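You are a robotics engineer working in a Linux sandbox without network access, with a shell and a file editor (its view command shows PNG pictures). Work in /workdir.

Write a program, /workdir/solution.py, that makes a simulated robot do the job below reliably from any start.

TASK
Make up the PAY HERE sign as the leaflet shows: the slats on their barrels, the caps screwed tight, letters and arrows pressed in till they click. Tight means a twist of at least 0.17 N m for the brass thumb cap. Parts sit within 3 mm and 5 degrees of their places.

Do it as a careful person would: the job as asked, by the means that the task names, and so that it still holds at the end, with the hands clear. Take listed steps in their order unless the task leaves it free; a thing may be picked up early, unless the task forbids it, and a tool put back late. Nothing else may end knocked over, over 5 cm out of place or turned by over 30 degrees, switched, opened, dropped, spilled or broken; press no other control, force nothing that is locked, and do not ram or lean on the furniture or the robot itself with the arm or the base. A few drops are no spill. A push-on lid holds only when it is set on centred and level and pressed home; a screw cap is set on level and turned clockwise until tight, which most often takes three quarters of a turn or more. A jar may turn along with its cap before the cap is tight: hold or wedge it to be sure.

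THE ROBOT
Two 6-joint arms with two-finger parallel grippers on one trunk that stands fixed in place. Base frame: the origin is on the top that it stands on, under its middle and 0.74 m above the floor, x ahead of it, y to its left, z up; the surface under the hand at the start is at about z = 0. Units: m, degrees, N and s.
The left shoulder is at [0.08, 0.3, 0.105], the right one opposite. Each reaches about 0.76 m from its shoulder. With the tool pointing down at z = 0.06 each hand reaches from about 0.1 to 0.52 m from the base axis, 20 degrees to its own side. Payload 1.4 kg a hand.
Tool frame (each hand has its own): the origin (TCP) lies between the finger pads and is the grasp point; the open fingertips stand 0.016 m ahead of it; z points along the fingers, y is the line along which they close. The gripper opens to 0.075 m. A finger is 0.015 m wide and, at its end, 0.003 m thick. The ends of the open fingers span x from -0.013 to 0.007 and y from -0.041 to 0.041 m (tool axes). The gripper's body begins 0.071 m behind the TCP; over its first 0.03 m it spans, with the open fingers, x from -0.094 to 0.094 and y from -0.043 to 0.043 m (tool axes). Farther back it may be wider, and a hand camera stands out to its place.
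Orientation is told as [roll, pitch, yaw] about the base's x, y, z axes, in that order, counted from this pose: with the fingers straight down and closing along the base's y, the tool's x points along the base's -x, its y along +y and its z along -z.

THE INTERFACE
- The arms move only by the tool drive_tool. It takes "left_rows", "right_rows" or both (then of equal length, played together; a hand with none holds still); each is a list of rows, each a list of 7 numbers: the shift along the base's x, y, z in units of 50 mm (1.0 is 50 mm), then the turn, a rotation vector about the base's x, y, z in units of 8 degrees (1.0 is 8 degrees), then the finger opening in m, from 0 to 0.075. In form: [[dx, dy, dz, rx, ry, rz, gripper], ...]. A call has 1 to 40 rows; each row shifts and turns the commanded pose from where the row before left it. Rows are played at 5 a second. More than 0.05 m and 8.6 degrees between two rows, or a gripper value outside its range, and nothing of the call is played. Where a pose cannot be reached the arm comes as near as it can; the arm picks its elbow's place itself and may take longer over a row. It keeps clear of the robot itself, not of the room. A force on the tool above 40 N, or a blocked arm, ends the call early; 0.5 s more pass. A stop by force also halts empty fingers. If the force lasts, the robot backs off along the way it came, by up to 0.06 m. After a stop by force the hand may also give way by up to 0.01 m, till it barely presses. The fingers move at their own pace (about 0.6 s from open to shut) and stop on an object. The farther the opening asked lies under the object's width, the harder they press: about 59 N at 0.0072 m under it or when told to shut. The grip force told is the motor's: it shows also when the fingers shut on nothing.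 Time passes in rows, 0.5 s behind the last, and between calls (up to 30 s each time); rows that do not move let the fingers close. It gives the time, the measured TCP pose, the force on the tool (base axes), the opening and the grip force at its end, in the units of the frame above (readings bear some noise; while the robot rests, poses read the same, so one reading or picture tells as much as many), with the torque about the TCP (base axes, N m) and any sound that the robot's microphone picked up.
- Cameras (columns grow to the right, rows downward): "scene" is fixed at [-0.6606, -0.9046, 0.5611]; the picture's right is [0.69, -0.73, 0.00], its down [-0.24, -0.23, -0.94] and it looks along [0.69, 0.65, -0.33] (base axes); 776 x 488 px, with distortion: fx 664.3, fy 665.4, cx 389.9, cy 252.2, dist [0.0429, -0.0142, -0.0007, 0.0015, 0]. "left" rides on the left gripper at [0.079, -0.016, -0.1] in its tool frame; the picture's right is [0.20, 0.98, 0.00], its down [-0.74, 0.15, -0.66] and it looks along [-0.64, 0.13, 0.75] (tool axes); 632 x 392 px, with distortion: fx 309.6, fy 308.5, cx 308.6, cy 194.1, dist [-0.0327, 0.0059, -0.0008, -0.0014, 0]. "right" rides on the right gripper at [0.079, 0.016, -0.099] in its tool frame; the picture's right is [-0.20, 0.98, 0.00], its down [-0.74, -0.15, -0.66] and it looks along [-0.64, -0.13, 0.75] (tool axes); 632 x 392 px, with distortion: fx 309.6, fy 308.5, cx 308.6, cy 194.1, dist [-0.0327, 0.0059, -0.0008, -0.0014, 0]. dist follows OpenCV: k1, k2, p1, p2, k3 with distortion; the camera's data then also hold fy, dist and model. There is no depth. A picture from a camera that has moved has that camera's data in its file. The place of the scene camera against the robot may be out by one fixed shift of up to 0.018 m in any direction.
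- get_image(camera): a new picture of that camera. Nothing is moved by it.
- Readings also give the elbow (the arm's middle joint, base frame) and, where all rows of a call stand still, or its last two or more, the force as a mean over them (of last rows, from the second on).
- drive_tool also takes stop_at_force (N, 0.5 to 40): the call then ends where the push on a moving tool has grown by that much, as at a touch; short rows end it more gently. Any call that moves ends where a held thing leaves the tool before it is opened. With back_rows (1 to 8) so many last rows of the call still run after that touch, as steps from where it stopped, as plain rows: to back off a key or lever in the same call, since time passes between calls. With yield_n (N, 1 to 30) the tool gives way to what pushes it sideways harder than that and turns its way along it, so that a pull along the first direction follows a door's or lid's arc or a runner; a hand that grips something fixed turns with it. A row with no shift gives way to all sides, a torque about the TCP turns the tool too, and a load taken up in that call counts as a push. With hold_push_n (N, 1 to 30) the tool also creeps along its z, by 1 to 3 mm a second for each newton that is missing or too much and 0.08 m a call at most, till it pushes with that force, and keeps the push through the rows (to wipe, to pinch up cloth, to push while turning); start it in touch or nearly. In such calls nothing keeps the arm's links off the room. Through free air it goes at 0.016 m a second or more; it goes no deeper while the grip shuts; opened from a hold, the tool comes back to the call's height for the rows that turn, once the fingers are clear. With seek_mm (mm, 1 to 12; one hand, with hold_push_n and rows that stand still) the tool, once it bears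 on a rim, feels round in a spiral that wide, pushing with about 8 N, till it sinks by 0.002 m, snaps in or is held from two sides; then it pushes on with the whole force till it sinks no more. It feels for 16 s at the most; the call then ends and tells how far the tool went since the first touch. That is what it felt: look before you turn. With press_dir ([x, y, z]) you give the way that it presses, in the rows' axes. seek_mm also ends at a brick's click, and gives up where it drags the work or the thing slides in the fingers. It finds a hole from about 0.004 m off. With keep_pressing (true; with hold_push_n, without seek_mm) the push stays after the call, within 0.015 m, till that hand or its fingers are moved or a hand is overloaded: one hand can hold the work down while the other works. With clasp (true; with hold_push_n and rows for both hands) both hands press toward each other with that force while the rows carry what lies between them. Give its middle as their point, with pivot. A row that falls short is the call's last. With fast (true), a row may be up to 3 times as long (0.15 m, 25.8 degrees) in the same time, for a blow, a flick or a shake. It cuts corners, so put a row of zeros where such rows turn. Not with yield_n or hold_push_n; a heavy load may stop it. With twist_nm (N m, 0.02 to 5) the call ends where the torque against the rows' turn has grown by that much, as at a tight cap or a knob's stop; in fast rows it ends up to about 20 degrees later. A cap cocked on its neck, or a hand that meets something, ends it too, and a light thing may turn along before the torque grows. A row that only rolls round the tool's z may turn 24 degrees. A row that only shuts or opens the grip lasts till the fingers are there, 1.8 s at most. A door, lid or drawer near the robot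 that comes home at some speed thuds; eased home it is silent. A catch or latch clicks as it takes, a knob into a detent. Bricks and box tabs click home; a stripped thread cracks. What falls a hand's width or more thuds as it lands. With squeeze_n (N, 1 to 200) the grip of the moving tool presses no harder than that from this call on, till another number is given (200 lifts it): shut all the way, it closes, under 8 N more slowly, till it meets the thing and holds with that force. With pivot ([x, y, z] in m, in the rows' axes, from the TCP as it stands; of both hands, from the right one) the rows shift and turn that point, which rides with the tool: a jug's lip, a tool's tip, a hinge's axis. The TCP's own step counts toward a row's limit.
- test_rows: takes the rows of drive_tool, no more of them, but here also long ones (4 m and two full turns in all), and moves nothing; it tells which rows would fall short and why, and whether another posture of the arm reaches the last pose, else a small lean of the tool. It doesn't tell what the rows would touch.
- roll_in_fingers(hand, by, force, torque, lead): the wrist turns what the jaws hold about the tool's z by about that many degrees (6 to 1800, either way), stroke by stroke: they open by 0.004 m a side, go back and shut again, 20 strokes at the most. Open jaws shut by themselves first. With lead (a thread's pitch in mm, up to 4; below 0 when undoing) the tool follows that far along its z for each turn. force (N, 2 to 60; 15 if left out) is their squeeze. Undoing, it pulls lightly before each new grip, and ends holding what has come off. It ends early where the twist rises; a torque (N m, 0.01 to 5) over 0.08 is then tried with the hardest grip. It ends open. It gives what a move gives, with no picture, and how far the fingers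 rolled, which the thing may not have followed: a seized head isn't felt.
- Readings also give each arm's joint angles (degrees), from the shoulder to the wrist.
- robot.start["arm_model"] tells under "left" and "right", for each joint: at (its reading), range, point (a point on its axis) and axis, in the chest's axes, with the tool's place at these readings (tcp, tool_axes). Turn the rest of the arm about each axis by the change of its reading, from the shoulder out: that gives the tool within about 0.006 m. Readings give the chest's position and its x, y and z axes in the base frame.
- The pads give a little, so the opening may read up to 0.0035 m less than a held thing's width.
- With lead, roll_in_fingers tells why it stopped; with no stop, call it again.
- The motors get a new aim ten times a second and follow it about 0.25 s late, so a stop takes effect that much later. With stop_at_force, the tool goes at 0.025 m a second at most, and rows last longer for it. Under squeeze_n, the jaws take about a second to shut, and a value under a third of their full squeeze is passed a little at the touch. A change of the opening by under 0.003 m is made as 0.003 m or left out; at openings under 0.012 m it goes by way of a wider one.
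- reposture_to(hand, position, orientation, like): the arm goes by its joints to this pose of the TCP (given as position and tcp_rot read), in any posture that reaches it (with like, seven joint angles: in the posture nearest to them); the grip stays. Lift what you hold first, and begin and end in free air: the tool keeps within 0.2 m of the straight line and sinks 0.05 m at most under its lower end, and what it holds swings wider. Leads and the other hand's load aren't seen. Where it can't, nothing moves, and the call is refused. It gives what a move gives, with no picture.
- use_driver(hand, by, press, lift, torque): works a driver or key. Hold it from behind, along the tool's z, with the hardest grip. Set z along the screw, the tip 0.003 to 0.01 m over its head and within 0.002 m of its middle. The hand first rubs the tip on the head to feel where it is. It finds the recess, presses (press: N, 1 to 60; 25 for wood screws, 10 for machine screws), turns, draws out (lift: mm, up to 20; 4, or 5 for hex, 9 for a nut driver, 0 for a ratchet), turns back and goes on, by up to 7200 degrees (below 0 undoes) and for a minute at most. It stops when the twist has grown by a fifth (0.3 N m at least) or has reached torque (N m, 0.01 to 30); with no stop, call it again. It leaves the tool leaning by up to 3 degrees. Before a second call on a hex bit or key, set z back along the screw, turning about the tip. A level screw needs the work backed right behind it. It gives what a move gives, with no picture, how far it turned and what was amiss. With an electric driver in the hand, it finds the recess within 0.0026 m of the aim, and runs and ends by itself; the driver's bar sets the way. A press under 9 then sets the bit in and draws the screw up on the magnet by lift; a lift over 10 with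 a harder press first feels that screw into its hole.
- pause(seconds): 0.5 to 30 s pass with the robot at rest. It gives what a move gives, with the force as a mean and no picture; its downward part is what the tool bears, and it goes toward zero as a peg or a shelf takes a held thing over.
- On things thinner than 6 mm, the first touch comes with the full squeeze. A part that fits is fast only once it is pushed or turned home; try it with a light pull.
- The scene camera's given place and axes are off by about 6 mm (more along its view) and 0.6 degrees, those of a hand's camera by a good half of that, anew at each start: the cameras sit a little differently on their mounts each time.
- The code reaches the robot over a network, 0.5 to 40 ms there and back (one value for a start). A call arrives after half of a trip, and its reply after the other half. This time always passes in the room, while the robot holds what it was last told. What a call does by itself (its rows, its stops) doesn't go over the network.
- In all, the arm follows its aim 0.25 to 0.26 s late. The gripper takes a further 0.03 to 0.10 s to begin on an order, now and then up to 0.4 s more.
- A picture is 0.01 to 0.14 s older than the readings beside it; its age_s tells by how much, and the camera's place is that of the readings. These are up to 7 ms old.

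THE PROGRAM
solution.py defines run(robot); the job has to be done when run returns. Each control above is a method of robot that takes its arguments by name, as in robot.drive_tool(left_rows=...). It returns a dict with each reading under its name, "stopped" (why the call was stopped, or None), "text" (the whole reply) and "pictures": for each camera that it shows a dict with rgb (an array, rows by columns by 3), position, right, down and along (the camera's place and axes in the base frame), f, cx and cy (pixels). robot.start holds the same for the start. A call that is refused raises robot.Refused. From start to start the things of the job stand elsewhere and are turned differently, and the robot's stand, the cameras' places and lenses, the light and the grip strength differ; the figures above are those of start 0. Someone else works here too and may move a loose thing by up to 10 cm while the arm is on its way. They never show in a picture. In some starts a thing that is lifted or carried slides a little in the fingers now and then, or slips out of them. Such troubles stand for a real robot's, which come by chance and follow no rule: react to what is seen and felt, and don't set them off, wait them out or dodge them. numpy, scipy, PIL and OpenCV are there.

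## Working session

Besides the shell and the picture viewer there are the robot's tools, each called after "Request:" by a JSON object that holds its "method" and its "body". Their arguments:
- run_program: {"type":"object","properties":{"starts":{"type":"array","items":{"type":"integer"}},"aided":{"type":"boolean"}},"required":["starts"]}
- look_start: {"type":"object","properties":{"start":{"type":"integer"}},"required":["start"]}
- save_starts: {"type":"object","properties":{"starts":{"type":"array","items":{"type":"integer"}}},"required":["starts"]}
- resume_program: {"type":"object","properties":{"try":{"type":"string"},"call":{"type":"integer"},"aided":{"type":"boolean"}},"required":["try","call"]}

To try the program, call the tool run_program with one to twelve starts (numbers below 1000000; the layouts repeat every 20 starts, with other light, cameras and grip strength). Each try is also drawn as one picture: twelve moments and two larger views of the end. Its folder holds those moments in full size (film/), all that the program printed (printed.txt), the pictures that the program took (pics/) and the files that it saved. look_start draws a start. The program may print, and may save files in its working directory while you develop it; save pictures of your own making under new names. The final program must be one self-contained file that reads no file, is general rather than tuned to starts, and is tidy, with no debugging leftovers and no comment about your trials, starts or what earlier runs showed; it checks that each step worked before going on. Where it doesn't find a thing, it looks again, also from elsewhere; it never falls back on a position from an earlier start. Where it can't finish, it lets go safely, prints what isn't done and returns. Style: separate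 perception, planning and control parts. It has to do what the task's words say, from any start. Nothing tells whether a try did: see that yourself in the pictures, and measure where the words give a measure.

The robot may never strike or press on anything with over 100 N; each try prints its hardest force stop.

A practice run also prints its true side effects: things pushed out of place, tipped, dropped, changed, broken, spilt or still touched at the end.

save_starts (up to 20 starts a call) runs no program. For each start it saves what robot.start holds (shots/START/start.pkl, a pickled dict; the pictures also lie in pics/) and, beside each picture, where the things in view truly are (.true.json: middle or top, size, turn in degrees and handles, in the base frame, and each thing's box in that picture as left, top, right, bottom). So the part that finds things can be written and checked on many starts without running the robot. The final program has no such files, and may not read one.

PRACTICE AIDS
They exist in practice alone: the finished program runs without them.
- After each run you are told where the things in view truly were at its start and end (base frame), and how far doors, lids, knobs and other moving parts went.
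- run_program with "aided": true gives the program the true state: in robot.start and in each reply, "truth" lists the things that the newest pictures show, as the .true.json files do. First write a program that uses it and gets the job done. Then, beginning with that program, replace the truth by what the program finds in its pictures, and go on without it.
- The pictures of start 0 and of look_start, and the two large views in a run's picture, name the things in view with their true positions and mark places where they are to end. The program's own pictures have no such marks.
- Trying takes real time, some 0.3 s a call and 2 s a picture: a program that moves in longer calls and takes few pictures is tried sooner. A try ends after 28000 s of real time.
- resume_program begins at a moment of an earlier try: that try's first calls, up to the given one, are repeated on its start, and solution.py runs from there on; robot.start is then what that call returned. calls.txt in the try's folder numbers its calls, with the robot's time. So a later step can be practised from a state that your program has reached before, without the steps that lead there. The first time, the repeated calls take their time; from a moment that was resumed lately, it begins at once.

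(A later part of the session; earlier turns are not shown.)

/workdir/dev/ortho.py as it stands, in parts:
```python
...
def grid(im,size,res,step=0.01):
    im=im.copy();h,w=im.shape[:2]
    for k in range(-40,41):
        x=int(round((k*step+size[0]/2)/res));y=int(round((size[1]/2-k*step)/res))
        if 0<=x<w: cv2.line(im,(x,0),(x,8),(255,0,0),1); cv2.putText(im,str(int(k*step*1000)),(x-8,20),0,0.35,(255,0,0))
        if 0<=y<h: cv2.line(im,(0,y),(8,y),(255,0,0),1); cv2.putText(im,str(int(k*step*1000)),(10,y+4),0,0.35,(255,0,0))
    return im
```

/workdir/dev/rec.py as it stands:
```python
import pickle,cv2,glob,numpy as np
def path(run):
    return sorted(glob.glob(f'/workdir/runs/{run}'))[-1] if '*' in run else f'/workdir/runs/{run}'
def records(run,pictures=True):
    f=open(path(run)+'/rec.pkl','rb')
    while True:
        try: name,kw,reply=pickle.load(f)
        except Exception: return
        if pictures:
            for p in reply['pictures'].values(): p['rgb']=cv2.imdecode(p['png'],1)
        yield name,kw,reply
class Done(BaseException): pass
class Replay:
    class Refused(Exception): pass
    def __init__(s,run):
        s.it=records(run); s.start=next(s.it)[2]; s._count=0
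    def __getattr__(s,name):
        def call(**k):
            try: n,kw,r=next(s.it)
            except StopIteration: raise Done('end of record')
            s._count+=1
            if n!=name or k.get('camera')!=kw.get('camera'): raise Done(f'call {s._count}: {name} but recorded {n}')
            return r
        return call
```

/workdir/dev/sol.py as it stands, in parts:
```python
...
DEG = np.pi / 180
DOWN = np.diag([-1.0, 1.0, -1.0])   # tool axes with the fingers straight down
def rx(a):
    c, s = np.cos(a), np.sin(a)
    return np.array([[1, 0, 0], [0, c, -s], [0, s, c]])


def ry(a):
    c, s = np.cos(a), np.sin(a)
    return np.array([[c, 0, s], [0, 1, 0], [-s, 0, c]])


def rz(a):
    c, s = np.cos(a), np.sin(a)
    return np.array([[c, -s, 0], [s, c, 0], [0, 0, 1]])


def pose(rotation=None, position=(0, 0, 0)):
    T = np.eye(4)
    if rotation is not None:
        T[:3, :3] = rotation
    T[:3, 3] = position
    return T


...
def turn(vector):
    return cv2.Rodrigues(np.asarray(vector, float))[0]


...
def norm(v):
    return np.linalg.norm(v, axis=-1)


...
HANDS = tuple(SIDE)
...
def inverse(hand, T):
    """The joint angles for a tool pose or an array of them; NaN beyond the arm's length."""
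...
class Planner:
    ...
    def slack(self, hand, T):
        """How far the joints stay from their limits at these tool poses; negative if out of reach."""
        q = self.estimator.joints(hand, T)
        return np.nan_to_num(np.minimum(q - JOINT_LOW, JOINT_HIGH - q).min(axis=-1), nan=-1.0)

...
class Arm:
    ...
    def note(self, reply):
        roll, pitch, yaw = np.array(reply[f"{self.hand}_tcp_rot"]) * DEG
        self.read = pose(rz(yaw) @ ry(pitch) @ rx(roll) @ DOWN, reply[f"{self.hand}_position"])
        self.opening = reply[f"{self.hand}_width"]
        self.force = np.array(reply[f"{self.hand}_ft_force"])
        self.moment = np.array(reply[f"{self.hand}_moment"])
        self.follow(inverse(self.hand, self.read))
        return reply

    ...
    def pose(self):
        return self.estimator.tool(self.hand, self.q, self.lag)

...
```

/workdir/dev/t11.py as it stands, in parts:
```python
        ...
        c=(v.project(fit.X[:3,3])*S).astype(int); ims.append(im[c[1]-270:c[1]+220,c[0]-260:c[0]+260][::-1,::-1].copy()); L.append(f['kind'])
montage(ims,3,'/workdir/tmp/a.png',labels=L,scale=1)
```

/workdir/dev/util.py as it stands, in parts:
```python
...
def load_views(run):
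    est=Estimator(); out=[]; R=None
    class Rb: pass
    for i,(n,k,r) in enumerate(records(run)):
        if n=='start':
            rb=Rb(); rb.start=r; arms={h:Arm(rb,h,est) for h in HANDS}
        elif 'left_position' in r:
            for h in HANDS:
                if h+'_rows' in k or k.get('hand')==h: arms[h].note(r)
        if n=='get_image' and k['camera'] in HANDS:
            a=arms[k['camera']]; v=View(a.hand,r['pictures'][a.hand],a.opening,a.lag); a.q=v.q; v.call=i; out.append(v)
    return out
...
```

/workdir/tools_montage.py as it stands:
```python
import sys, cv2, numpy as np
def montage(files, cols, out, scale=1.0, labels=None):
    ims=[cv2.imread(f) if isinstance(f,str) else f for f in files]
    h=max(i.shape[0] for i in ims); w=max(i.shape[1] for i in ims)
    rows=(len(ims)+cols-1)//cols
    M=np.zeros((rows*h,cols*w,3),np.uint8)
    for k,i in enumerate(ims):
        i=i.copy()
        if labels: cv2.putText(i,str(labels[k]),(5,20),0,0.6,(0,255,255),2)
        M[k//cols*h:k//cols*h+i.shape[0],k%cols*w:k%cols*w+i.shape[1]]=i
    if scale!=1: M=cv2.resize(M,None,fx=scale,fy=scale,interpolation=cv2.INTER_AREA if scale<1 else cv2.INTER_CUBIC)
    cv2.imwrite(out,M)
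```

Request:
{"method": "run_program", "body": {"starts": [1,2,3,4,5,6,7,8,9]}}

```text
start 1: the program ran to its end; ended at 109 s after 65 calls; force stops 0; side effects: none; picture: runs/010_start1/film.png
truly, at the start (base frame, m): brass barrel middle [0.113, -0.059, 0.01], turned 168.0 degrees; brass barrel middle [0.277, -0.19, 0.01], turned -115.0 degrees; brass barrel middle [0.193, -0.24, 0.01], turned 97.0 degrees; brass barrel middle [0.394, -0.251, 0.01], turned -77.0 degrees; oak slat middle [0.366, 0.385, 0.006], turned 2.0 degrees; walnut slat middle [0.362, -0.076, 0.006], turned 1.0 degrees; brass thumb cap middle [0.46, -0.142, 0.007], turned 5.0 degrees; brass thumb cap middle [0.136, -0.119, 0.007], turned -164.0 degrees; brass thumb cap middle [0.444, 0.111, 0.007], turned -130.0 degrees; brass thumb cap middle [0.085, 0.064, 0.007], turned 13.0 degrees; red arrow middle [0.313, 0.678, 0.01], turned -111.0 degrees; p-shaped letter middle [0.534, 0.661, 0.01], turned 67.0 degrees; a-shaped letter middle [0.504, 0.557, 0.009], turned 38.0 degrees; y-shaped letter middle [0.42, 0.466, 0.014], turned -90.0 degrees; red arrow middle [0.167, 0.448, 0.01], turned -124.0 degrees; h-shaped letter middle [0.146, 0.652, 0.01], turned -157.0 degrees
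truly, at the end (base frame, m): brass barrel middle [0.097, -0.006, 0.01], turned -151.0 degrees; brass barrel middle [0.277, -0.19, 0.01], turned -115.0 degrees; brass barrel middle [0.193, -0.24, 0.01], turned 97.0 degrees; brass barrel middle [0.394, -0.251, 0.01], turned -77.0 degrees; oak slat middle [0.366, 0.385, 0.006], turned 2.0 degrees; walnut slat middle [0.362, -0.076, 0.006], turned 1.0 degrees; brass thumb cap middle [0.46, -0.142, 0.007], turned 5.0 degrees; brass thumb cap middle [0.136, -0.119, 0.007], turned -164.0 degrees; brass thumb cap middle [0.444, 0.111, 0.007], turned -130.0 degrees; brass thumb cap middle [0.085, 0.064, 0.007], turned 13.0 degrees; red arrow middle [0.313, 0.678, 0.01], turned -111.0 degrees; p-shaped letter middle [0.534, 0.661, 0.01], turned 67.0 degrees; a-shaped letter middle [0.504, 0.557, 0.009], turned 38.0 degrees; y-shaped letter middle [0.42, 0.466, 0.014], turned -90.0 degrees; red arrow middle [0.167, 0.448, 0.01], turned -124.0 degrees; h-shaped letter middle [0.146, 0.652, 0.01], turned -157.0 degrees

start 2: the program ran to its end; ended at 480 s after 304 calls; force stops 0; side effects: sg cap4 is still touched; picture: runs/010_start2/film.png
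truly, at the start (base frame, m): brass barrel middle [0.438, 0.135, 0.01], turned 119.0 degrees; brass barrel middle [0.432, 0.04, 0.01], turned -41.0 degrees; brass barrel middle [0.128, -0.012, 0.01], turned 148.0 degrees; brass barrel middle [0.203, -0.229, 0.01], turned 12.0 degrees; oak slat middle [0.369, 0.386, 0.006], turned 0.0 degrees; walnut slat middle [0.376, -0.108, 0.006], turned -3.0 degrees; brass thumb cap middle [0.463, -0.223, 0.007], turned 18.0 degrees; brass thumb cap middle [0.346, -0.19, 0.007], turned -46.0 degrees; brass thumb cap middle [0.445, -0.31, 0.007], turned 112.0 degrees; brass thumb cap middle [0.195, -0.038, 0.007], turned -26.0 degrees; p-shaped letter middle [0.507, 0.623, 0.01], turned -63.0 degrees; a-shaped letter middle [0.145, 0.641, 0.009], turned -175.0 degrees; red arrow middle [0.44, 0.697, 0.01], turned 170.0 degrees; h-shaped letter middle [0.175, 0.093, 0.01], turned 148.0 degrees; e-shaped letter middle [0.42, 0.526, 0.014], turned -90.0 degrees; r-shaped letter middle [0.076, 0.501, 0.01], turned -62.0 degrees
truly, at the end (base frame, m): brass barrel middle [0.438, 0.135, 0.01], turned 119.0 degrees; brass barrel middle [0.432, 0.04, 0.01], turned -41.0 degrees; brass barrel middle [0.128, -0.012, 0.01], turned 148.0 degrees; brass barrel middle [0.203, -0.229, 0.01], turned 12.0 degrees; oak slat middle [0.369, 0.386, 0.006], turned 0.0 degrees; walnut slat middle [0.376, -0.108, 0.006], turned -3.0 degrees; brass thumb cap middle [0.463, -0.223, 0.007], turned 18.0 degrees; brass thumb cap middle [0.346, -0.19, 0.007], turned -46.0 degrees; brass thumb cap middle [0.445, -0.31, 0.007], turned 112.0 degrees; brass thumb cap middle [0.287, 0.289, 0.074], turned -66.0 degrees; red arrow middle [0.121, 0.377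, 0.01], turned -157.0 degrees; p-shaped letter middle [0.507, 0.623, 0.01], turned -63.0 degrees; a-shaped letter middle [0.145, 0.641, 0.009], turned -175.0 degrees; y-shaped letter middle [0.377, 0.689, 0.009], turned 95.0 degrees; red arrow middle [0.44, 0.697, 0.01], turned 170.0 degrees; h-shaped letter middle [0.175, 0.093, 0.01], turned 148.0 degrees

start 3: the program ran to its end; ended at 581 s after 347 calls; force stops 0; side effects: sg p2 is still touched; picture: runs/010_start3/film.png
truly, at the start (base frame, m): brass barrel middle [0.424, -0.597, 0.01], turned -21.0 degrees; brass barrel middle [0.436, -0.215, 0.01], turned 102.0 degrees; brass barrel middle [0.454, -0.27, 0.01], turned 92.0 degrees; oak slat middle [0.323, 0.115, 0.006], turned 0.0 degrees; walnut slat middle [0.33, -0.326, 0.006], turned 0.0 degrees; brass thumb cap middle [0.181, -0.411, 0.007], turned -40.0 degrees; brass thumb cap middle [0.428, -0.427, 0.007], turned 112.0 degrees; brass thumb cap middle [0.032, -0.464, 0.007], turned -164.0 degrees; brass thumb cap middle [0.141, -0.273, 0.007], turned 173.0 degrees; red arrow middle [0.127, 0.066, 0.01], turned -5.0 degrees; p-shaped letter middle [0.363, 0.346, 0.014], turned -88.0 degrees; a-shaped letter middle [0.46, 0.234, 0.009], turned -160.0 degrees; y-shaped letter middle [0.334, 0.418, 0.009], turned -160.0 degrees; red arrow middle [0.464, 0.32, 0.01], turned -140.0 degrees; h-shaped letter middle [0.131, 0.215, 0.01], turned 58.0 degrees; e-shaped letter middle [0.475, 0.404, 0.01], turned 139.0 degrees
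truly, at the end (base frame, m): brass barrel middle [0.424, -0.597, 0.01], turned -21.0 degrees; brass barrel middle [0.307, -0.386, 0.01], turned 33.0 degrees; brass barrel middle [0.436, -0.215, 0.01], turned 102.0 degrees; brass barrel middle [0.454, -0.27, 0.01], turned 92.0 degrees; oak slat middle [0.318, 0.117, 0.006], turned 1.0 degrees; walnut slat middle [0.33, -0.326, 0.006], turned 0.0 degrees; brass thumb cap middle [0.181, -0.411, 0.007], turned -40.0 degrees; brass thumb cap middle [0.428, -0.427, 0.007], turned 112.0 degrees; brass thumb cap middle [0.032, -0.464, 0.007], turned -164.0 degrees; brass thumb cap middle [0.141, -0.273, 0.007], turned 173.0 degrees; red arrow middle [0.127, 0.066, 0.01], turned -5.0 degrees; p-shaped letter middle [0.265, 0.118, 0.023], turned 1.0 degrees; y-shaped letter middle [0.334, 0.418, 0.009], turned -160.0 degrees; red arrow middle [0.464, 0.32, 0.01], turned -140.0 degrees; h-shaped letter middle [0.131, 0.215, 0.01], turned 58.0 degrees; e-shaped letter middle [0.475, 0.404, 0.01], turned 139.0 degrees

start 4: the program ran to its end; ended at 641 s after 344 calls; force stops 0; side effects: sg y4 is still touched; picture: runs/010_start4/film.png
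truly, at the start (base frame, m): brass barrel middle [0.44, -0.314, 0.01], turned -87.0 degrees; brass barrel middle [0.452, -0.012, 0.01], turned -14.0 degrees; brass barrel middle [0.39, -0.209, 0.01], turned 1.0 degrees; brass barrel middle [0.302, -0.142, 0.01], turned 109.0 degrees; oak slat middle [0.328, 0.423, 0.006], turned 0.0 degrees; walnut slat middle [0.241, -0.049, 0.006], turned 174.0 degrees; brass thumb cap middle [0.047, -0.117, 0.007], turned -124.0 degrees; brass thumb cap middle [0.317, -0.301, 0.007], turned -65.0 degrees; brass thumb cap middle [0.424, 0.107, 0.007], turned 80.0 degrees; brass thumb cap middle [0.493, -0.081, 0.007], turned 120.0 degrees; red arrow middle [0.481, 0.615, 0.01], turned -179.0 degrees; p-shaped letter middle [0.392, 0.341, 0.01], turned 15.0 degrees; a-shaped letter middle [0.124, 0.589, 0.009], turned 171.0 degrees; y-shaped letter middle [0.207, 0.72, 0.009], turned -45.0 degrees; red arrow middle [0.554, 0.448, 0.01], turned -172.0 degrees; h-shaped letter middle [0.399, 0.23, 0.01], turned -102.0 degrees
truly, at the end (base frame, m): brass barrel middle [0.44, -0.314, 0.01], turned -87.0 degrees; brass barrel middle [0.452, -0.012, 0.01], turned -14.0 degrees; brass barrel middle [0.39, -0.209, 0.01], turned 1.0 degrees; brass barrel middle [0.302, -0.142, 0.01], turned 109.0 degrees; oak slat middle [0.344, 0.407, 0.006], turned -7.0 degrees; walnut slat middle [0.241, -0.049, 0.006], turned 174.0 degrees; brass thumb cap middle [0.047, -0.117, 0.007], turned -124.0 degrees; brass thumb cap middle [0.317, -0.301, 0.007], turned -65.0 degrees; brass thumb cap middle [0.424, 0.107, 0.007], turned 80.0 degrees; red arrow middle [0.481, 0.615, 0.01], turned -179.0 degrees; p-shaped letter middle [0.392, 0.341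, 0.01], turned 15.0 degrees; a-shaped letter middle [0.124, 0.589, 0.009], turned 171.0 degrees; y-shaped letter middle [0.38, 0.421, 0.023], turned -3.0 degrees; red arrow middle [0.554, 0.448, 0.01], turned -172.0 degrees; h-shaped letter middle [0.399, 0.23, 0.01], turned -102.0 degrees; r-shaped letter middle [0.032, 0.431, 0.01], turned -15.0 degrees

start 5: the program ran to its end; ended at 163 s after 105 calls; force stops 0; side effects: sg r8 is still touched; picture: runs/010_start5/film.png
truly, at the start (base frame, m): brass barrel middle [0.478, 0.215, 0.01], turned -85.0 degrees; brass barrel middle [0.463, 0.112, 0.01], turned 127.0 degrees; brass barrel middle [0.397, -0.173, 0.01], turned 76.0 degrees; brass barrel middle [0.441, 0.057, 0.01], turned 116.0 degrees; oak slat middle [0.38, 0.376, 0.006], turned 0.0 degrees; walnut slat middle [0.339, -0.078, 0.006], turned 1.0 degrees; brass thumb cap middle [0.159, 0.112, 0.007], turned 63.0 degrees; brass thumb cap middle [0.116, -0.176, 0.007], turned 90.0 degrees; brass thumb cap middle [0.52, -0.181, 0.007], turned -41.0 degrees; brass thumb cap middle [0.494, 0.039, 0.007], turned 92.0 degrees; red arrow middle [0.414, 0.659, 0.01], turned -155.0 degrees; p-shaped letter middle [0.162, 0.564, 0.01], turned -142.0 degrees; a-shaped letter middle [0.27, 0.526, 0.014], turned -90.0 degrees; y-shaped letter middle [0.505, 0.449, 0.009], turned -150.0 degrees; red arrow middle [0.27, 0.586, 0.014], turned -90.0 degrees; h-shaped letter middle [0.458, 0.273, 0.01], turned 4.0 degrees
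truly, at the end (base frame, m): brass barrel middle [0.478, 0.215, 0.01], turned -85.0 degrees; brass barrel middle [0.463, 0.112, 0.01], turned 127.0 degrees; brass barrel middle [0.397, -0.173, 0.01], turned 76.0 degrees; brass barrel middle [0.441, 0.057, 0.01], turned 116.0 degrees; oak slat middle [0.38, 0.376, 0.006], turned 0.0 degrees; walnut slat middle [0.339, -0.077, 0.006], turned 1.0 degrees; brass thumb cap middle [0.159, 0.112, 0.007], turned 63.0 degrees; brass thumb cap middle [0.52, -0.181, 0.007], turned -41.0 degrees; red arrow middle [0.414, 0.659, 0.01], turned -155.0 degrees; p-shaped letter middle [0.162, 0.564, 0.01], turned -142.0 degrees; y-shaped letter middle [0.505, 0.449, 0.009], turned -150.0 degrees; red arrow middle [0.27, 0.586, 0.014], turned -90.0 degrees; h-shaped letter middle [0.458, 0.273, 0.01], turned 4.0 degrees; e-shaped letter middle [0.5, 0.611, 0.01], turned -31.0 degrees; r-shaped letter middle [0.364, -0.076, 0.014], turned 2.0 degrees; e-shaped letter middle [0.529, 0.517, 0.01], turned -68.0 degrees

start 6: the program ran to its end; ended at 87 s after 64 calls; force stops 0; side effects: none; picture: runs/010_start6/film.png
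truly, at the start (base frame, m): brass barrel middle [0.245, -0.358, 0.01], turned 83.0 degrees; brass barrel middle [0.297, -0.353, 0.01], turned 47.0 degrees; brass barrel middle [0.344, -0.499, 0.01], turned -40.0 degrees; brass barrel middle [0.353, -0.422, 0.01], turned -120.0 degrees; oak slat middle [0.38, 0.176, 0.006], turned 0.0 degrees; walnut slat middle [0.275, -0.274, 0.006], turned 178.0 degrees; brass thumb cap middle [0.626, -0.301, 0.007], turned -9.0 degrees; brass thumb cap middle [0.442, -0.367, 0.007], turned -174.0 degrees; brass thumb cap middle [0.294, -0.536, 0.007], turned -106.0 degrees; brass thumb cap middle [0.466, -0.101, 0.007], turned 51.0 degrees; red arrow middle [0.145, 0.257, 0.01], turned -52.0 degrees; p-shaped letter middle [0.534, 0.434, 0.01], turned 5.0 degrees; a-shaped letter middle [0.131, 0.082, 0.009], turned -25.0 degrees; y-shaped letter middle [0.335, 0.45, 0.009], turned 81.0 degrees; red arrow middle [0.186, 0.346, 0.01], turned 112.0 degrees; h-shaped letter middle [0.494, 0.283, 0.01], turned -2.0 degrees
truly, at the end (base frame, m): brass barrel middle [0.245, -0.358, 0.01], turned 83.0 degrees; brass barrel middle [0.297, -0.353, 0.01], turned 47.0 degrees; brass barrel middle [0.344, -0.499, 0.01], turned -40.0 degrees; brass barrel middle [0.353, -0.422, 0.01], turned -120.0 degrees; oak slat middle [0.378, 0.178, 0.006], turned 0.0 degrees; walnut slat middle [0.275, -0.274, 0.006], turned 178.0 degrees; brass thumb cap middle [0.626, -0.301, 0.007], turned -9.0 degrees; brass thumb cap middle [0.442, -0.367, 0.007], turned -174.0 degrees; brass thumb cap middle [0.294, -0.536, 0.007], turned -106.0 degrees; brass thumb cap middle [0.466, -0.101, 0.007], turned 51.0 degrees; p-shaped letter middle [0.534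, 0.434, 0.01], turned 5.0 degrees; y-shaped letter middle [0.335, 0.45, 0.009], turned 81.0 degrees; h-shaped letter middle [0.494, 0.283, 0.01], turned -2.0 degrees; e-shaped letter middle [0.42, 0.326, 0.014], turned -90.0 degrees; e-shaped letter middle [0.493, 0.115, 0.01], turned 95.0 degrees; letter holder middle [0.345, 0.326, 0.006], turned -90.0 degrees

start 7: the program ran to its end; ended at 579 s after 333 calls; force stops 0; side effects: sg arrow5 is still touched; picture: runs/010_start7/film.png
truly, at the start (base frame, m): brass barrel middle [0.37, -0.22, 0.01], turned -154.0 degrees; brass barrel middle [0.121, -0.17, 0.01], turned -167.0 degrees; brass barrel middle [0.458, 0.032, 0.01], turned 120.0 degrees; brass barrel middle [0.18, -0.015, 0.01], turned 20.0 degrees; oak slat middle [0.364, 0.384, 0.006], turned -179.0 degrees; walnut slat middle [0.399, -0.065, 0.006], turned -1.0 degrees; brass thumb cap middle [0.344, -0.134, 0.007], turned 145.0 degrees; brass thumb cap middle [0.193, -0.149, 0.007], turned 82.0 degrees; brass thumb cap middle [0.47, -0.198, 0.007], turned 58.0 degrees; brass thumb cap middle [0.354, -0.359, 0.007], turned -83.0 degrees; red arrow middle [0.468, 0.212, 0.01], turned -78.0 degrees; p-shaped letter middle [0.541, 0.578, 0.01], turned 170.0 degrees; y-shaped letter middle [0.42, 0.466, 0.014], turned -90.0 degrees; red arrow middle [0.115, 0.489, 0.01], turned 159.0 degrees; h-shaped letter middle [0.27, 0.466, 0.014], turned -90.0 degrees; e-shaped letter middle [0.488, 0.299, 0.01], turned 108.0 degrees
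truly, at the end (base frame, m): brass barrel middle [0.37, -0.22, 0.01], turned -154.0 degrees; brass barrel middle [0.121, -0.17, 0.01], turned -167.0 degrees; brass barrel middle [0.458, 0.032, 0.01], turned 120.0 degrees; brass barrel middle [0.18, -0.015, 0.01], turned 20.0 degrees; oak slat middle [0.37, 0.375, 0.006], turned -175.0 degrees; walnut slat middle [0.399, -0.065, 0.006], turned -1.0 degrees; brass thumb cap middle [0.344, -0.134, 0.007], turned 145.0 degrees; brass thumb cap middle [0.193, -0.149, 0.007], turned 82.0 degrees; brass thumb cap middle [0.354, -0.359, 0.007], turned -83.0 degrees; red arrow middle [0.468, 0.212, 0.01], turned -78.0 degrees; p-shaped letter middle [0.541, 0.578, 0.01], turned 170.0 degrees; y-shaped letter middle [0.42, 0.466, 0.014], turned -90.0 degrees; red arrow middle [0.276, 0.363, 0.025], turned -176.0 degrees; h-shaped letter middle [0.27, 0.466, 0.014], turned -90.0 degrees; r-shaped letter middle [0.292, 0.683, 0.01], turned 143.0 degrees; e-shaped letter middle [0.082, 0.548, 0.01], turned -90.0 degrees

start 8: the program ran to its end; ended at 27 s after 486 calls; force stops 0; side effects: none; picture: runs/010_start8/film.png
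truly, at the start (base frame, m): brass barrel middle [0.28, -0.354, 0.01], turned -130.0 degrees; brass barrel middle [0.228, -0.339, 0.01], turned 135.0 degrees; brass barrel middle [0.153, -0.095, 0.01], turned 143.0 degrees; oak slat middle [0.38, 0.176, 0.006], turned 0.0 degrees; walnut slat middle [0.355, -0.271, 0.006], turned 3.0 degrees; brass thumb cap middle [0.155, -0.153, 0.007], turned -119.0 degrees; brass thumb cap middle [0.31, -0.564, 0.007], turned 104.0 degrees; brass thumb cap middle [0.361, -0.415, 0.007], turned -18.0 degrees; brass thumb cap middle [0.494, -0.069, 0.007], turned 83.0 degrees; red arrow middle [0.124, 0.029, 0.01], turned -153.0 degrees; p-shaped letter middle [0.448, 0.483, 0.01], turned -95.0 degrees; a-shaped letter middle [0.534, 0.284, 0.009], turned 95.0 degrees; y-shaped letter middle [0.425, 0.287, 0.014], turned -92.0 degrees; red arrow middle [0.136, 0.362, 0.01], turned -178.0 degrees; h-shaped letter middle [0.491, 0.034, 0.01], turned 34.0 degrees; e-shaped letter middle [0.536, 0.433, 0.01], turned 135.0 degrees
truly, at the end (base frame, m): brass barrel middle [0.28, -0.354, 0.01], turned -130.0 degrees; brass barrel middle [0.228, -0.339, 0.01], turned 135.0 degrees; brass barrel middle [0.153, -0.095, 0.01], turned 143.0 degrees; oak slat middle [0.38, 0.176, 0.006], turned 0.0 degrees; walnut slat middle [0.355, -0.271, 0.006], turned 3.0 degrees; brass thumb cap middle [0.155, -0.153, 0.007], turned -119.0 degrees; brass thumb cap middle [0.31, -0.564, 0.007], turned 104.0 degrees; brass thumb cap middle [0.361, -0.415, 0.007], turned -18.0 degrees; brass thumb cap middle [0.494, -0.069, 0.007], turned 83.0 degrees; red arrow middle [0.124, 0.029, 0.01], turned -153.0 degrees; p-shaped letter middle [0.448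, 0.483, 0.01], turned -95.0 degrees; a-shaped letter middle [0.534, 0.284, 0.009], turned 95.0 degrees; y-shaped letter middle [0.425, 0.287, 0.014], turned -92.0 degrees; red arrow middle [0.136, 0.362, 0.01], turned -178.0 degrees; h-shaped letter middle [0.491, 0.034, 0.01], turned 34.0 degrees; e-shaped letter middle [0.536, 0.433, 0.01], turned 135.0 degrees

start 9: the program ran to its end; ended at 309 s after 151 calls; force stops 0; side effects: none; picture: runs/010_start9/film.png
truly, at the start (base frame, m): brass barrel middle [0.252, -0.267, 0.01], turned 171.0 degrees; brass barrel middle [0.354, -0.293, 0.01], turned 119.0 degrees; brass barrel middle [0.217, -0.131, 0.01], turned -78.0 degrees; oak slat middle [0.33, 0.426, 0.006], turned 0.0 degrees; walnut slat middle [0.32, -0.021, 0.006], turned 1.0 degrees; brass thumb cap middle [0.142, -0.219, 0.007], turned 110.0 degrees; brass thumb cap middle [0.472, -0.15, 0.007], turned -159.0 degrees; brass thumb cap middle [0.386, -0.084, 0.007], turned -78.0 degrees; brass thumb cap middle [0.428, 0.178, 0.007], turned 50.0 degrees; red arrow middle [0.295, 0.516, 0.014], turned -90.0 degrees; p-shaped letter middle [0.484, 0.511, 0.01], turned -107.0 degrees; a-shaped letter middle [0.049, 0.685, 0.009], turned 16.0 degrees; y-shaped letter middle [0.421, 0.286, 0.009], turned 4.0 degrees; red arrow middle [0.13, 0.451, 0.01], turned 150.0 degrees; h-shaped letter middle [0.056, 0.429, 0.01], turned 21.0 degrees; e-shaped letter middle [0.44, 0.668, 0.01], turned -1.0 degrees
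truly, at the end (base frame, m): brass barrel middle [0.252, -0.267, 0.01], turned 171.0 degrees; oak slat middle [0.33, 0.426, 0.006], turned 0.0 degrees; walnut slat middle [0.32, -0.021, 0.006], turned 1.0 degrees; brass thumb cap middle [0.142, -0.219, 0.007], turned 110.0 degrees; brass thumb cap middle [0.472, -0.15, 0.007], turned -159.0 degrees; brass thumb cap middle [0.386, -0.084, 0.007], turned -78.0 degrees; brass thumb cap middle [0.305, 0.336, 0.057], turned -90.0 degrees; red arrow middle [0.295, 0.516, 0.014], turned -90.0 degrees; p-shaped letter middle [0.484, 0.511, 0.01], turned -107.0 degrees; a-shaped letter middle [0.049, 0.685, 0.009], turned 16.0 degrees; y-shaped letter middle [0.421, 0.286, 0.009], turned 4.0 degrees; red arrow middle [0.13, 0.451, 0.01], turned 150.0 degrees; h-shaped letter middle [0.056, 0.429, 0.01], turned 21.0 degrees; e-shaped letter middle [0.44, 0.668, 0.01], turned -1.0 degrees; r-shaped letter middle [0.303, 0.736, 0.01], turned 35.0 degrees; e-shaped letter middle [0.393, 0.344, 0.01], turned 73.0 degrees
```

```bash
cd /workdir/runs; for s in 1 6; do tail -3 010_start$s/log.txt | cut -c1-150; done; grep -h "set \|range\|cap at\|stroke\|more\|Error" 010_start9/log.txt | cut -c1-210; cat > ../dev/t13.py <<'E'
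import re,sys,numpy as np
for run in sys.argv[1:]:
    print(run)
    for l in open(f'/workdir/runs/{run}/log.txt'):
        if 'TRIAL' not in l: continue
        A=[np.array(x.split(),float) for x in re.findall(r'\[([^]]*)\]',l)]; m=re.search(r'\] ([ABC-]) ',l).group(1)
        print(f'({A[0][0]:.1f},{A[0][1]:.1f},y{A[0][5]:.1f})>({A[1][0]:.1f},{A[1][1]:.1f},z{A[1][2]:.1f})'+('' if m=='-' else f'{m}({A[3][0]:.1f},{A[3][1]:.1f},z{A[3][2]:.1f})'),end=' ')
    print()
E
python3 ../dev/t13.py 010_start{2,3,4,5,7}
```

```text
    raise Setback("the way was blocked")
sol.Setback: the way was blocked

    raise Setback(f"the {kind} does not sit in the fingers as it should")
sol.Setback: the oak does not sit in the fingers as it should

c71 set [-0.9 -1.9  2.6  2.6  2.  -0.3] the left tool went since the first touch: [-0.0003, 0.0001, -0.003]
c71 range -52.00 188.00
c77 cap at 0.80 [ 0.8 -2.1  5.6  1.7 -0.  -6.6]
c80 stroke 0 240 240 [ -0.1   1.1   3.4   0.1   0.3 -52. ] F [ 1.5 -0.4  0.5] M [ 0.  5. -2.] [ 5.  3. -1.] t 152.40 
c85 cap at 0.82 [ 0.9 -1.9  4.5  0.2  0.4 -5.3]
c88 stroke 1 240 480 [ -1.2   1.5   2.7  -0.4   0.4 -52. ] F [ 2.6 -0.6  1.3] M [-2.  3. -1.] [16. 25.  8.] t 175.70 
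c95 cap at 0.86 [ 0.1 -2.   3.2  1.3 -0.3 -5.6]
c98 stroke 2 240 720 [ -3.    1.9   1.8  -0.7   0.2 -51.8] F [0.5 0.  0.1] M [-1.  3.  0.] [ 2. -3.  0.] t 200.20 
c105 cap at 0.80 [-0.2 -0.9  2.5  0.9 -0.  -6. ]
c108 stroke 3 240 960 [ -0.2   2.3   0.9  -0.4   0.1 -52. ] F [ 2.   0.3 -0.1] M [-6. -1.  5.] [ 7. 14.  1.] t 224.70 
c115 cap at 0.83 [-0.4 -0.7  1.7  1.3 -0.2 -5.1]
c118 stroke 4 240 1199 [ -1.6   1.8  -0.1  -0.    0.6 -51.6] F [ 0.4 -0.3 -0.7] M [-1.  2.  3.] [-2. -8.  5.] t 249.80 
c125 cap at 0.86 [-0.1 -0.7  1.1  1.8 -0.2 -5.6]
c128 stroke 5 239 1438 [ -0.9   2.1   0.3  -0.    0.7 -50.9] F [ 2.3 -0.1  1. ] M [-6.  6. -1.] [ 2. 12. 24.] t 274.40 
c133 cap at 0.78 [-0.4 -0.3  0.1 -0.1 -0.3 -3.3]
c135 stroke 6 6 1444 [   0.3   -0.2   -0.6   -0.3   -0.2 -177.8] F [1.7 0.5 0.9] M [-6.  9.  1.] [-7. 14. -9.] t 288.00 stopped in row 3 (left hand): the torque grew by the amount asked; the commanded pose is n
c136   more 0 -169.60 F [ 0.3 -1.  -0.1] M [ 8. -4. 17.] 
c137   more 1 -172.60 F [-0.9 -0.9 -0.4] M [ 1.  8. 21.] 
c138   more 2 -172.10 F [ 0.  -0.1  0.2] M [-3. 12. 33.] 
c139   more 3 179.10 F [-1.7 -1.  -0.2] M [ 5. -6. 54.] 
c140   more 4 178.60 F [-2.  -0.4  0.3] M [ 0. -5. 41.] 
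c141   more 5 178.90 F [-0.9 -0.5 -0.3] M [ 4. -3. 36.] 
c142   more 6 176.20 F [ 0.2  0.1 -0.3] M [ 0. -9. 34.] 
c143   more 7 -170.50 F [-1.3 -0.1 -0.1] M [ -3. -11.  38.] 
c144   more 8 156.40 F [-1.2  0.2 -0.4] M [-1. -2. 40.] 
c145   more 9 -175.80 F [ 0.5  0.2 -0.2] M [-1. 13. 43.] 
c146   more 10 158.80 F [-0.8  0.5  0.1] M [ 0. 16. 43.] 
c147   more 11 -171.90 F [-0.2  0.2  0.8] M [-4. 10. 34.] 
c148   more 12 174.10 F [-0.1  0.4  0. ] M [-2. -9. 29.] 
c149   more 13 -176.30 F [-1.2  0.2 -0.8] M [-2.  2. 20.] 
010_start2
(0.5,0.1,y-0.0)>(-0.4,0.7,z-4.1) (0.5,2.2,y-0.4)>(-0.6,0.2,z-1.9)A(-1.0,0.3,z-1.8) (2.6,0.6,y0.1)>(2.4,0.9,z-2.0)A(2.2,1.0,z-1.9) (3.0,1.0,y0.1)>(3.3,0.7,z-1.8)A(3.2,0.5,z-2.0) (0.6,0.8,y0.0)>(-1.2,-0.5,z-1.8)B(1.9,2.9,z-4.8) (-2.4,-5.6,y1.3)>(-1.2,-3.2,z-2.1)B(-6.7,-4.8,z-2.4) (-0.7,-2.3,y-0.3)>(-0.6,-1.2,z-1.4)B(2.9,0.0,z-4.5) (-2.1,-3.1,y0.2)>(-0.1,-2.7,z-2.4) (-1.4,-0.2,y0.2)>(0.7,-0.1,z-2.1)C(0.7,-0.3,z-2.3) (1.9,0.7,y-0.2)>(1.2,0.7,z-3.8) (1.0,-1.4,y-0.2)>(1.9,-1.0,z-2.4) (3.1,0.6,y-0.1)>(2.5,-0.4,z-2.4) (0.9,0.5,y-0.1)>(-0.3,0.4,z-4.4) (1.2,-1.2,y0.1)>(0.5,-1.6,z-3.0) (0.5,-1.1,y0.1)>(0.5,-1.2,z-1.9)A(0.3,-0.7,z-2.0) (1.1,3.5,y-0.1)>(1.8,2.8,z-1.9)A(1.5,2.3,z-1.9) (0.4,-1.4,y0.0)>(1.2,-0.7,z-2.6) (-0.0,-0.4,y-0.2)>(-0.2,0.3,z-2.2)B(0.8,-0.3,z-7.2) (0.0,3.6,y0.1)>(-1.0,1.8,z-1.1)B(-0.7,1.9,z-8.2) (-3.1,-0.6,y0.0)>(-3.1,0.9,z-2.5) (0.3,-0.3,y-0.5)>(-0.3,0.5,z-4.5) (0.9,0.8,y0.0)>(0.9,1.0,z-2.8) (0.1,-2.8,y-0.3)>(0.6,-1.4,z-4.1) (0.1,-1.7,y-0.2)>(-0.0,-2.9,z-6.2) (-0.0,1.0,y0.1)>(0.2,0.6,z-4.7) (-0.8,0.1,y-0.1)>(-0.8,0.3,z-5.3) (2.8,2.7,y-0.2)>(0.8,0.4,z-4.3) (3.6,1.9,y0.1)>(2.1,0.8,z-4.9) (0.5,-0.6,y-0.1)>(1.6,1.5,z-2.0)B(-5.8,2.8,z-43.7) (-0.1,-0.6,y-0.1)>(0.0,-1.1,z-3.0) (0.0,-2.0,y-0.1)>(-0.8,-2.4,z-4.1) (-2.6,1.2,y-0.1)>(-2.3,1.0,z-5.7)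 (0.3,-0.3,y-0.2)>(1.6,1.8,z-4.5) (-0.1,-0.6,y-0.0)>(0.7,-0.1,z-1.8)C(1.5,-0.5,z-25.7) (-2.0,-0.6,y-0.2)>(-1.1,-0.1,z-4.9) (-1.3,2.8,y-0.1)>(-2.1,2.4,z-4.7) 
010_start3
(0.3,0.4,y0.3)>(1.1,-0.8,z-1.0)A(-0.0,-0.8,z-5.1) (0.0,3.4,y0.1)>(1.2,1.5,z-0.3)A(0.6,0.2,z-6.3) (2.3,1.4,y0.4)>(3.6,1.0,z-0.3)A(3.8,0.1,z-0.4) (1.5,0.5,y-0.2)>(1.5,0.3,z-1.1)A(2.0,0.5,z-5.8) (-1.6,0.2,y-0.0)>(-1.1,-0.2,z-0.7)B(0.3,-1.0,z-1.3) (-0.1,1.2,y-0.1)>(1.0,-0.5,z-0.9)B(-0.2,0.8,z-6.6) (-0.6,-2.3,y0.2)>(-0.3,-2.6,z-0.4)B(0.6,1.8,z-6.3) (1.3,-4.0,y0.4)>(2.0,-4.1,z-0.4)B(2.5,1.4,z-6.4) (-1.4,-0.4,y0.1)>(-0.8,-1.0,z-0.8)C(-0.6,-2.0,z-0.7) (-0.6,0.1,y0.1)>(1.2,-0.3,z-1.6)C(1.6,0.2,z-7.0) (1.2,-0.6,y0.1)>(2.6,-1.7,z-1.1)C(2.9,-2.8,z-1.0) (2.0,0.2,y0.3)>(4.5,-0.8,z-0.5)C(4.6,-1.3,z-0.6) (-0.3,-0.3,y0.2)>(0.1,-0.4,z-1.4)A(-0.9,0.2,z-6.0) (2.2,-0.1,y0.3)>(1.5,0.0,z-0.3)A(1.0,0.9,z-6.5) (0.1,-3.2,y-0.0)>(1.1,-3.5,z-0.5)A(1.9,-3.2,z-0.7) (-0.1,3.1,y0.2)>(0.9,2.7,z-0.2)A(1.4,2.8,z-0.2) (-0.4,-0.0,y-0.1)>(0.6,-0.5,z-0.9)B(-0.3,0.4,z-6.5) (-0.4,-0.0,y0.3)>(0.3,-0.1,z-1.1)B(0.7,1.1,z-7.0) (-1.8,1.3,y-0.2)>(-1.2,2.1,z-0.4)B(0.9,3.1,z-2.3) (-3.9,-3.5,y1.3)>(-3.4,-1.5,z-0.2)B(-2.3,-1.1,z-0.6) (-1.6,3.0,y-0.8)>(-0.0,1.6,z-0.5)C(1.8,1.0,z-7.0) (-0.6,-0.3,y0.2)>(0.9,-0.1,z-1.7)C(0.8,0.0,z-6.9) (-0.4,-2.7,y0.2)>(1.3,-3.5,z-0.6)C(0.7,-4.7,z-0.5) (-1.1,-3.6,y0.1)>(1.2,-3.1,z-0.5)C(1.4,-4.2,z-0.8) (0.4,-0.1,y0.1)>(0.8,-0.1,z-4.3) (-2.2,0.2,y-0.1)>(-1.7,-0.0,z-0.7)A(-0.8,0.4,z-5.4) (1.8,0.3,y-0.1)>(3.5,0.2,z-0.3)A(4.1,0.1,z-0.2) (2.3,1.6,y0.4)>(4.2,1.7,z-0.3)A(4.3,0.4,z-0.3) (-1.2,-0.7,y-0.2)>(0.2,-1.8,z-0.2)B(-0.1,2.4,z-6.3) (0.6,-2.8,y0.4)>(0.6,-2.3,z-0.7)B(0.4,-0.1,z-6.7) (-0.6,-2.0,y0.2)>(0.1,-2.4,z-0.6)B(0.4,0.2,z-6.9) (-3.1,0.9,y0.1)>(-2.2,0.8,z-0.7)B(-0.6,-7.6,z-0.8) (0.1,0.0,y-0.0)>(0.4,-1.2,z-0.7)C(0.6,-2.1,z-0.9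) (-0.2,6.1,y-1.8)>(2.5,2.0,z-0.8)C(3.5,-0.6,z-7.2) (-4.9,0.3,y-0.1)>(-1.1,-2.2,z-0.7)C(-1.0,-2.9,z-0.9) (-2.4,3.6,y-0.1)>(-1.3,2.7,z-0.7)C(-0.7,1.2,z-0.7) 
010_start4
(0.1,-0.0,y0.3)>(1.0,0.3,z-0.8)A(1.0,-0.2,z-5.2) (-1.6,1.6,y0.6)>(-0.7,1.7,z-1.4)A(1.7,1.5,z-0.9) (1.5,0.5,y0.1)>(0.4,0.4,z-1.5)A(2.1,0.1,z-6.2) (-0.0,1.3,y0.9)>(2.9,1.5,z-0.8)A(5.5,1.7,z-0.9) (-1.1,0.4,y0.2)>(-0.9,0.1,z-1.3)B(3.5,-3.2,z-8.9) (1.5,-0.5,y-0.0)>(0.2,-0.3,z-0.3)B(4.9,-0.4,z-1.8) (-1.7,-2.8,y0.1)>(-1.4,-2.1,z-0.5)B(4.5,-4.0,z-2.5) (0.2,-3.3,y-0.3)>(1.1,-1.1,z-0.9)B(6.2,-6.5,z-2.2) (-0.7,-0.4,y0.2)>(-1.1,0.2,z-1.4)C(-1.8,0.5,z-2.2) (2.0,-0.6,y0.0)>(1.6,-0.8,z-0.8)C(0.2,0.0,z-1.8) (2.1,-2.0,y-0.1)>(2.1,-0.9,z-0.8)C(0.8,-0.3,z-1.3) (2.2,-0.4,y-0.1)>(2.6,0.6,z-1.8)C(1.1,0.2,z-2.5) (-1.5,-0.8,y0.2)>(0.1,0.4,z-1.6)A(1.0,0.8,z-1.2) (1.0,-0.8,y-0.1)>(2.4,0.7,z-1.9)A(2.4,1.2,z-1.8) (1.4,-3.5,y-0.0)>(0.9,-2.4,z-1.0)A(1.5,-1.5,z-1.4) (1.6,2.9,y0.2)>(0.9,2.6,z-2.0)A(-0.7,2.4,z-1.9) (0.4,-1.1,y-0.3)>(0.6,-0.8,z-1.4)B(-0.8,0.7,z-3.3) (-0.1,-1.7,y-0.0)>(-0.7,-1.3,z-1.3)B(-0.6,-0.1,z-3.7) (-1.2,2.3,y0.1)>(-0.3,1.3,z-1.3)B(-1.4,2.5,z-3.5) (-2.6,-0.7,y-0.2)>(-3.4,-0.3,z-1.5)B(-4.0,1.4,z-3.7) (-0.5,-1.8,y-0.4)>(0.6,-0.1,z-1.9)C(-1.0,-0.5,z-2.3) (0.6,0.1,y0.0)>(1.1,1.0,z-2.2)C(-0.4,0.9,z-2.5) (0.8,-3.4,y-0.0)>(0.7,-2.6,z-1.4)C(-0.6,-2.1,z-2.5) (-0.6,-3.7,y0.1)>(-0.2,-2.9,z-1.2)C(-1.7,-2.0,z-2.6) (-0.2,0.4,y0.2)>(-0.3,0.5,z-1.8)A(0.3,0.0,z-1.8) (-1.1,-0.2,y0.1)>(-0.8,1.1,z-1.8)A(-2.0,1.0,z-1.9) (2.5,1.2,y0.2)>(1.1,0.8,z-1.9)A(1.1,0.9,z-1.8) (2.8,1.0,y0.1)>(1.9,1.4,z-1.9)A(2.6,2.6,z-1.7) (-0.8,-1.7,y0.0)>(1.1,-1.0,z-2.1)B(-0.1,0.8,z-3.4) (0.2,-2.3,y-0.2)>(0.8,-1.3,z-1.8)B(1.2,-0.5,z-3.8) (-0.1,-4.2,y-0.1)>(1.9,-1.8,z-1.6)B(-0.1,-0.7,z-3.2) (-3.3,-0.1,y0.0)>(-1.2,1.2,z-1.7)B(-1.5,4.1,z-3.5) (0.0,-1.0,y0.1)>(-0.7,-2.0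,z-1.7)C(-1.7,-0.9,z-2.2) (0.3,-0.8,y0.1)>(0.6,-0.1,z-2.0)C(-0.2,-0.1,z-2.4) (-1.4,-0.7,y0.0)>(-2.1,-0.0,z-1.3)C(-3.3,0.7,z-2.1) (-1.9,2.3,y0.1)>(-0.1,3.4,z-1.8)C(-1.1,4.3,z-2.3) 
010_start5
(0.1,0.4,y0.3)>(0.2,-0.4,z-2.0)A(-0.7,-0.2,z-0.6) (1.5,0.4,y0.0)>(1.4,-0.0,z-0.9)A(1.0,1.0,z-6.8) (1.4,-0.2,y-0.1)>(1.6,-0.5,z-0.9)A(2.4,-1.0,z-6.5) (1.0,0.9,y0.3)>(2.0,0.2,z-0.7)A(2.9,-0.8,z-6.7) (-1.8,2.1,y-0.0)>(-1.1,1.2,z-0.7)B(0.0,-1.1,z-8.2) 
010_start7
(-0.8,-0.9,y-0.2)>(-1.1,-0.5,z-0.5)A(-0.9,-0.8,z-0.7) (-2.3,0.2,y-0.3)>(-1.1,0.6,z-0.3)A(-1.1,0.1,z-0.3) (1.4,0.0,y0.0)>(2.4,0.3,z-0.6)A(2.5,-0.1,z-0.7) (2.1,0.8,y0.1)>(2.9,0.7,z-0.0)A(3.3,-0.1,z-0.2) (-1.6,-0.2,y-0.2)>(-1.7,-0.2,z-0.1)B(-3.0,3.5,z-0.2) (2.5,-4.4,y-0.8)>(0.4,-3.6,z-0.9)B(-2.3,2.2,z-0.8) (-2.2,0.5,y0.8)>(-2.1,-0.9,z-0.1)B(-6.0,4.3,z-0.5) (1.2,-6.4,y-1.0)>(0.4,-4.6,z-1.0)B(-1.7,-1.1,z-1.0) (-1.1,0.0,y-0.2)>(-0.0,0.2,z-5.1) (0.3,0.5,y-0.1)>(0.8,0.3,z-3.4) (-0.2,-1.9,y-0.0)>(0.2,-2.3,z-0.3)C(1.0,-2.5,z-0.6) (1.8,-0.9,y-0.2)>(1.0,0.6,z-3.7) (-1.9,-0.6,y-0.3)>(-1.1,-1.2,z-0.3)A(-0.9,-2.1,z-0.5) (0.7,-0.0,y0.0)>(0.6,0.3,z-2.8) (-0.2,-2.3,y-0.2)>(-0.3,-2.7,z-0.1)A(0.0,-3.4,z-0.3) (0.6,3.5,y-0.1)>(0.3,3.0,z-0.0)A(0.5,2.1,z-0.4) (0.1,-0.2,y0.1)>(0.2,-0.4,z-3.7) (-1.5,-0.4,y-0.6)>(-2.3,-0.7,z-0.3)B(-2.7,2.1,z-0.2) (1.0,-3.8,y-1.6)>(-1.9,0.0,z-0.4)B(-1.7,2.4,z-0.4) (-3.2,-3.4,y-0.8)>(-4.0,-1.8,z-1.0)B(-4.5,1.0,z-0.5) (2.3,-5.4,y-1.2)>(1.0,-1.4,z-0.5)C(-0.1,-1.0,z-7.5) (-1.0,1.1,y0.1)>(0.8,0.5,z-4.2) (-0.3,-2.1,y-0.3)>(-0.3,-2.7,z-0.6)C(-0.1,-2.5,z-0.5) (-0.3,-2.7,y-0.1)>(-1.6,-3.1,z-0.5)C(-1.2,-3.4,z-0.8) (-1.1,-0.2,y-0.1)>(-0.9,-0.8,z-0.4)A(-0.9,-1.0,z-0.6) (-2.7,0.6,y-0.3)>(-1.3,0.6,z-0.5)A(-1.3,0.2,z-0.6) (0.2,0.7,y-0.2)>(-0.9,0.5,z-0.5)A(-0.4,0.6,z-3.2) (2.6,0.1,y0.0)>(1.4,1.5,z-0.8)A(1.6,2.8,z-0.6) (-1.0,0.2,y-0.1)>(-0.0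,-0.3,z-1.1)B(-0.0,1.2,z-6.3) (-0.3,-2.1,y0.1)>(-1.1,-2.2,z-0.6)B(-2.8,2.7,z-0.5) (-1.9,-3.3,y-0.1)>(-1.2,-3.1,z-0.7)B(-3.1,2.6,z-0.7) (-5.0,3.3,y0.9)>(-5.7,1.3,z-0.1)B(3.3,-1.3,z-6.5) (-4.6,1.2,y0.4)>(-2.6,0.6,z-0.3)C(-1.1,-0.1,z-0.4) (-0.2,-0.8,y-0.2)>(-1.9,-1.6,z-0.4)C(-1.7,-1.9,z-0.5) (-3.4,-0.9,y-0.0)>(-4.0,-1.2,z-0.6)C(-3.7,-1.4,z-0.4) (-2.5,2.4,y-0.3)>(-2.4,2.7,z-0.2)C(-1.7,2.8,z-0.4) 
```

```bash
cd /workdir/dev; cat > t14.py <<'E'
import sys,pickle
from util import *
def rd(r,h):
    roll,pitch,yaw=np.array(r[h+'_tcp_rot'])*DEG; return pose(rz(yaw)@ry(pitch)@rx(roll)@DOWN,r[h+'_position'])
D=[]
for run in ['010_start3','010_start7','010_start4','010_start2','009_start5','009_start7','008_start3','008_start5']:
    cmd={};ok={};q={}
    for i,(n,k,r) in enumerate(records(run,False)):
        if 'left_position' not in r: continue
        for h in HANDS:
            T=rd(r,h)
            if i==0: cmd[h]=T; ok[h]=True
            elif h+'_rows' in k or k.get('hand')==h:
                c0=cmd[h]; C=c0; path=[]
                for row in k.get(h+'_rows',[]): C=pose(turn(np.array(row[3:6])*8*DEG)@C[:3,:3],C[:3,3]+np.array(row[:3])*.05); path.append(inverse(h,C))
                special=len(k)>1 or r['stopped'] or 'out of reach' in r['text']
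                if special: C=T
                else: D.append(dict(run=run,i=i,h=h,c0=inverse(h,c0),c1=inverse(h,C),q0=q[h],q1=inverse(h,T),path=np.array(path),F=r[h+'_ft_force'],z=T[2,3],fresh=fresh))
                cmd[h]=C; fresh=special
            else: fresh=False if i<2 else fresh
            if i==0: fresh=False
            q[h]=inverse(h,T)
pickle.dump(D,open('/workdir/tmp/moves.pkl','wb'))
import matplotlib; matplotlib.use('Agg'); import matplotlib.pyplot as plt
G=[d for d in D if norm(d['F'])<2.0 and np.abs(d['c1']-d['q0']).max()<5*DEG]
fig,ax=plt.subplots(2,3,figsize=(16,9))
for j,a in enumerate(ax.flat):
    x=np.array([(d['c1']-d['q0'])[j] for d in G])/DEG; y=np.array([(d['q1']-d['q0'])[j] for d in G])/DEG
    a.scatter(x,y,s=4,c=[hash(d['run']+d['h'])%97 for d in G],cmap='jet'); a.plot([-3,3],[-3,3],'k',lw=.5); a.set_xlim(-2,2); a.set_ylim(-2,2); a.set_title(f'joint {j}: moved vs (new command - old reading)'); a.grid()
plt.tight_layout(); plt.savefig('/workdir/tmp/a.png',dpi=85)
E
python3 t14.py
```

```text
Traceback (most recent call last):
  File "/workdir/dev/t14.py", line 24, in <module>
    import matplotlib; matplotlib.use('Agg'); import matplotlib.pyplot as plt
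    ^^^^^^^^^^^^^^^^^
ModuleNotFoundError: No module named 'matplotlib'
```

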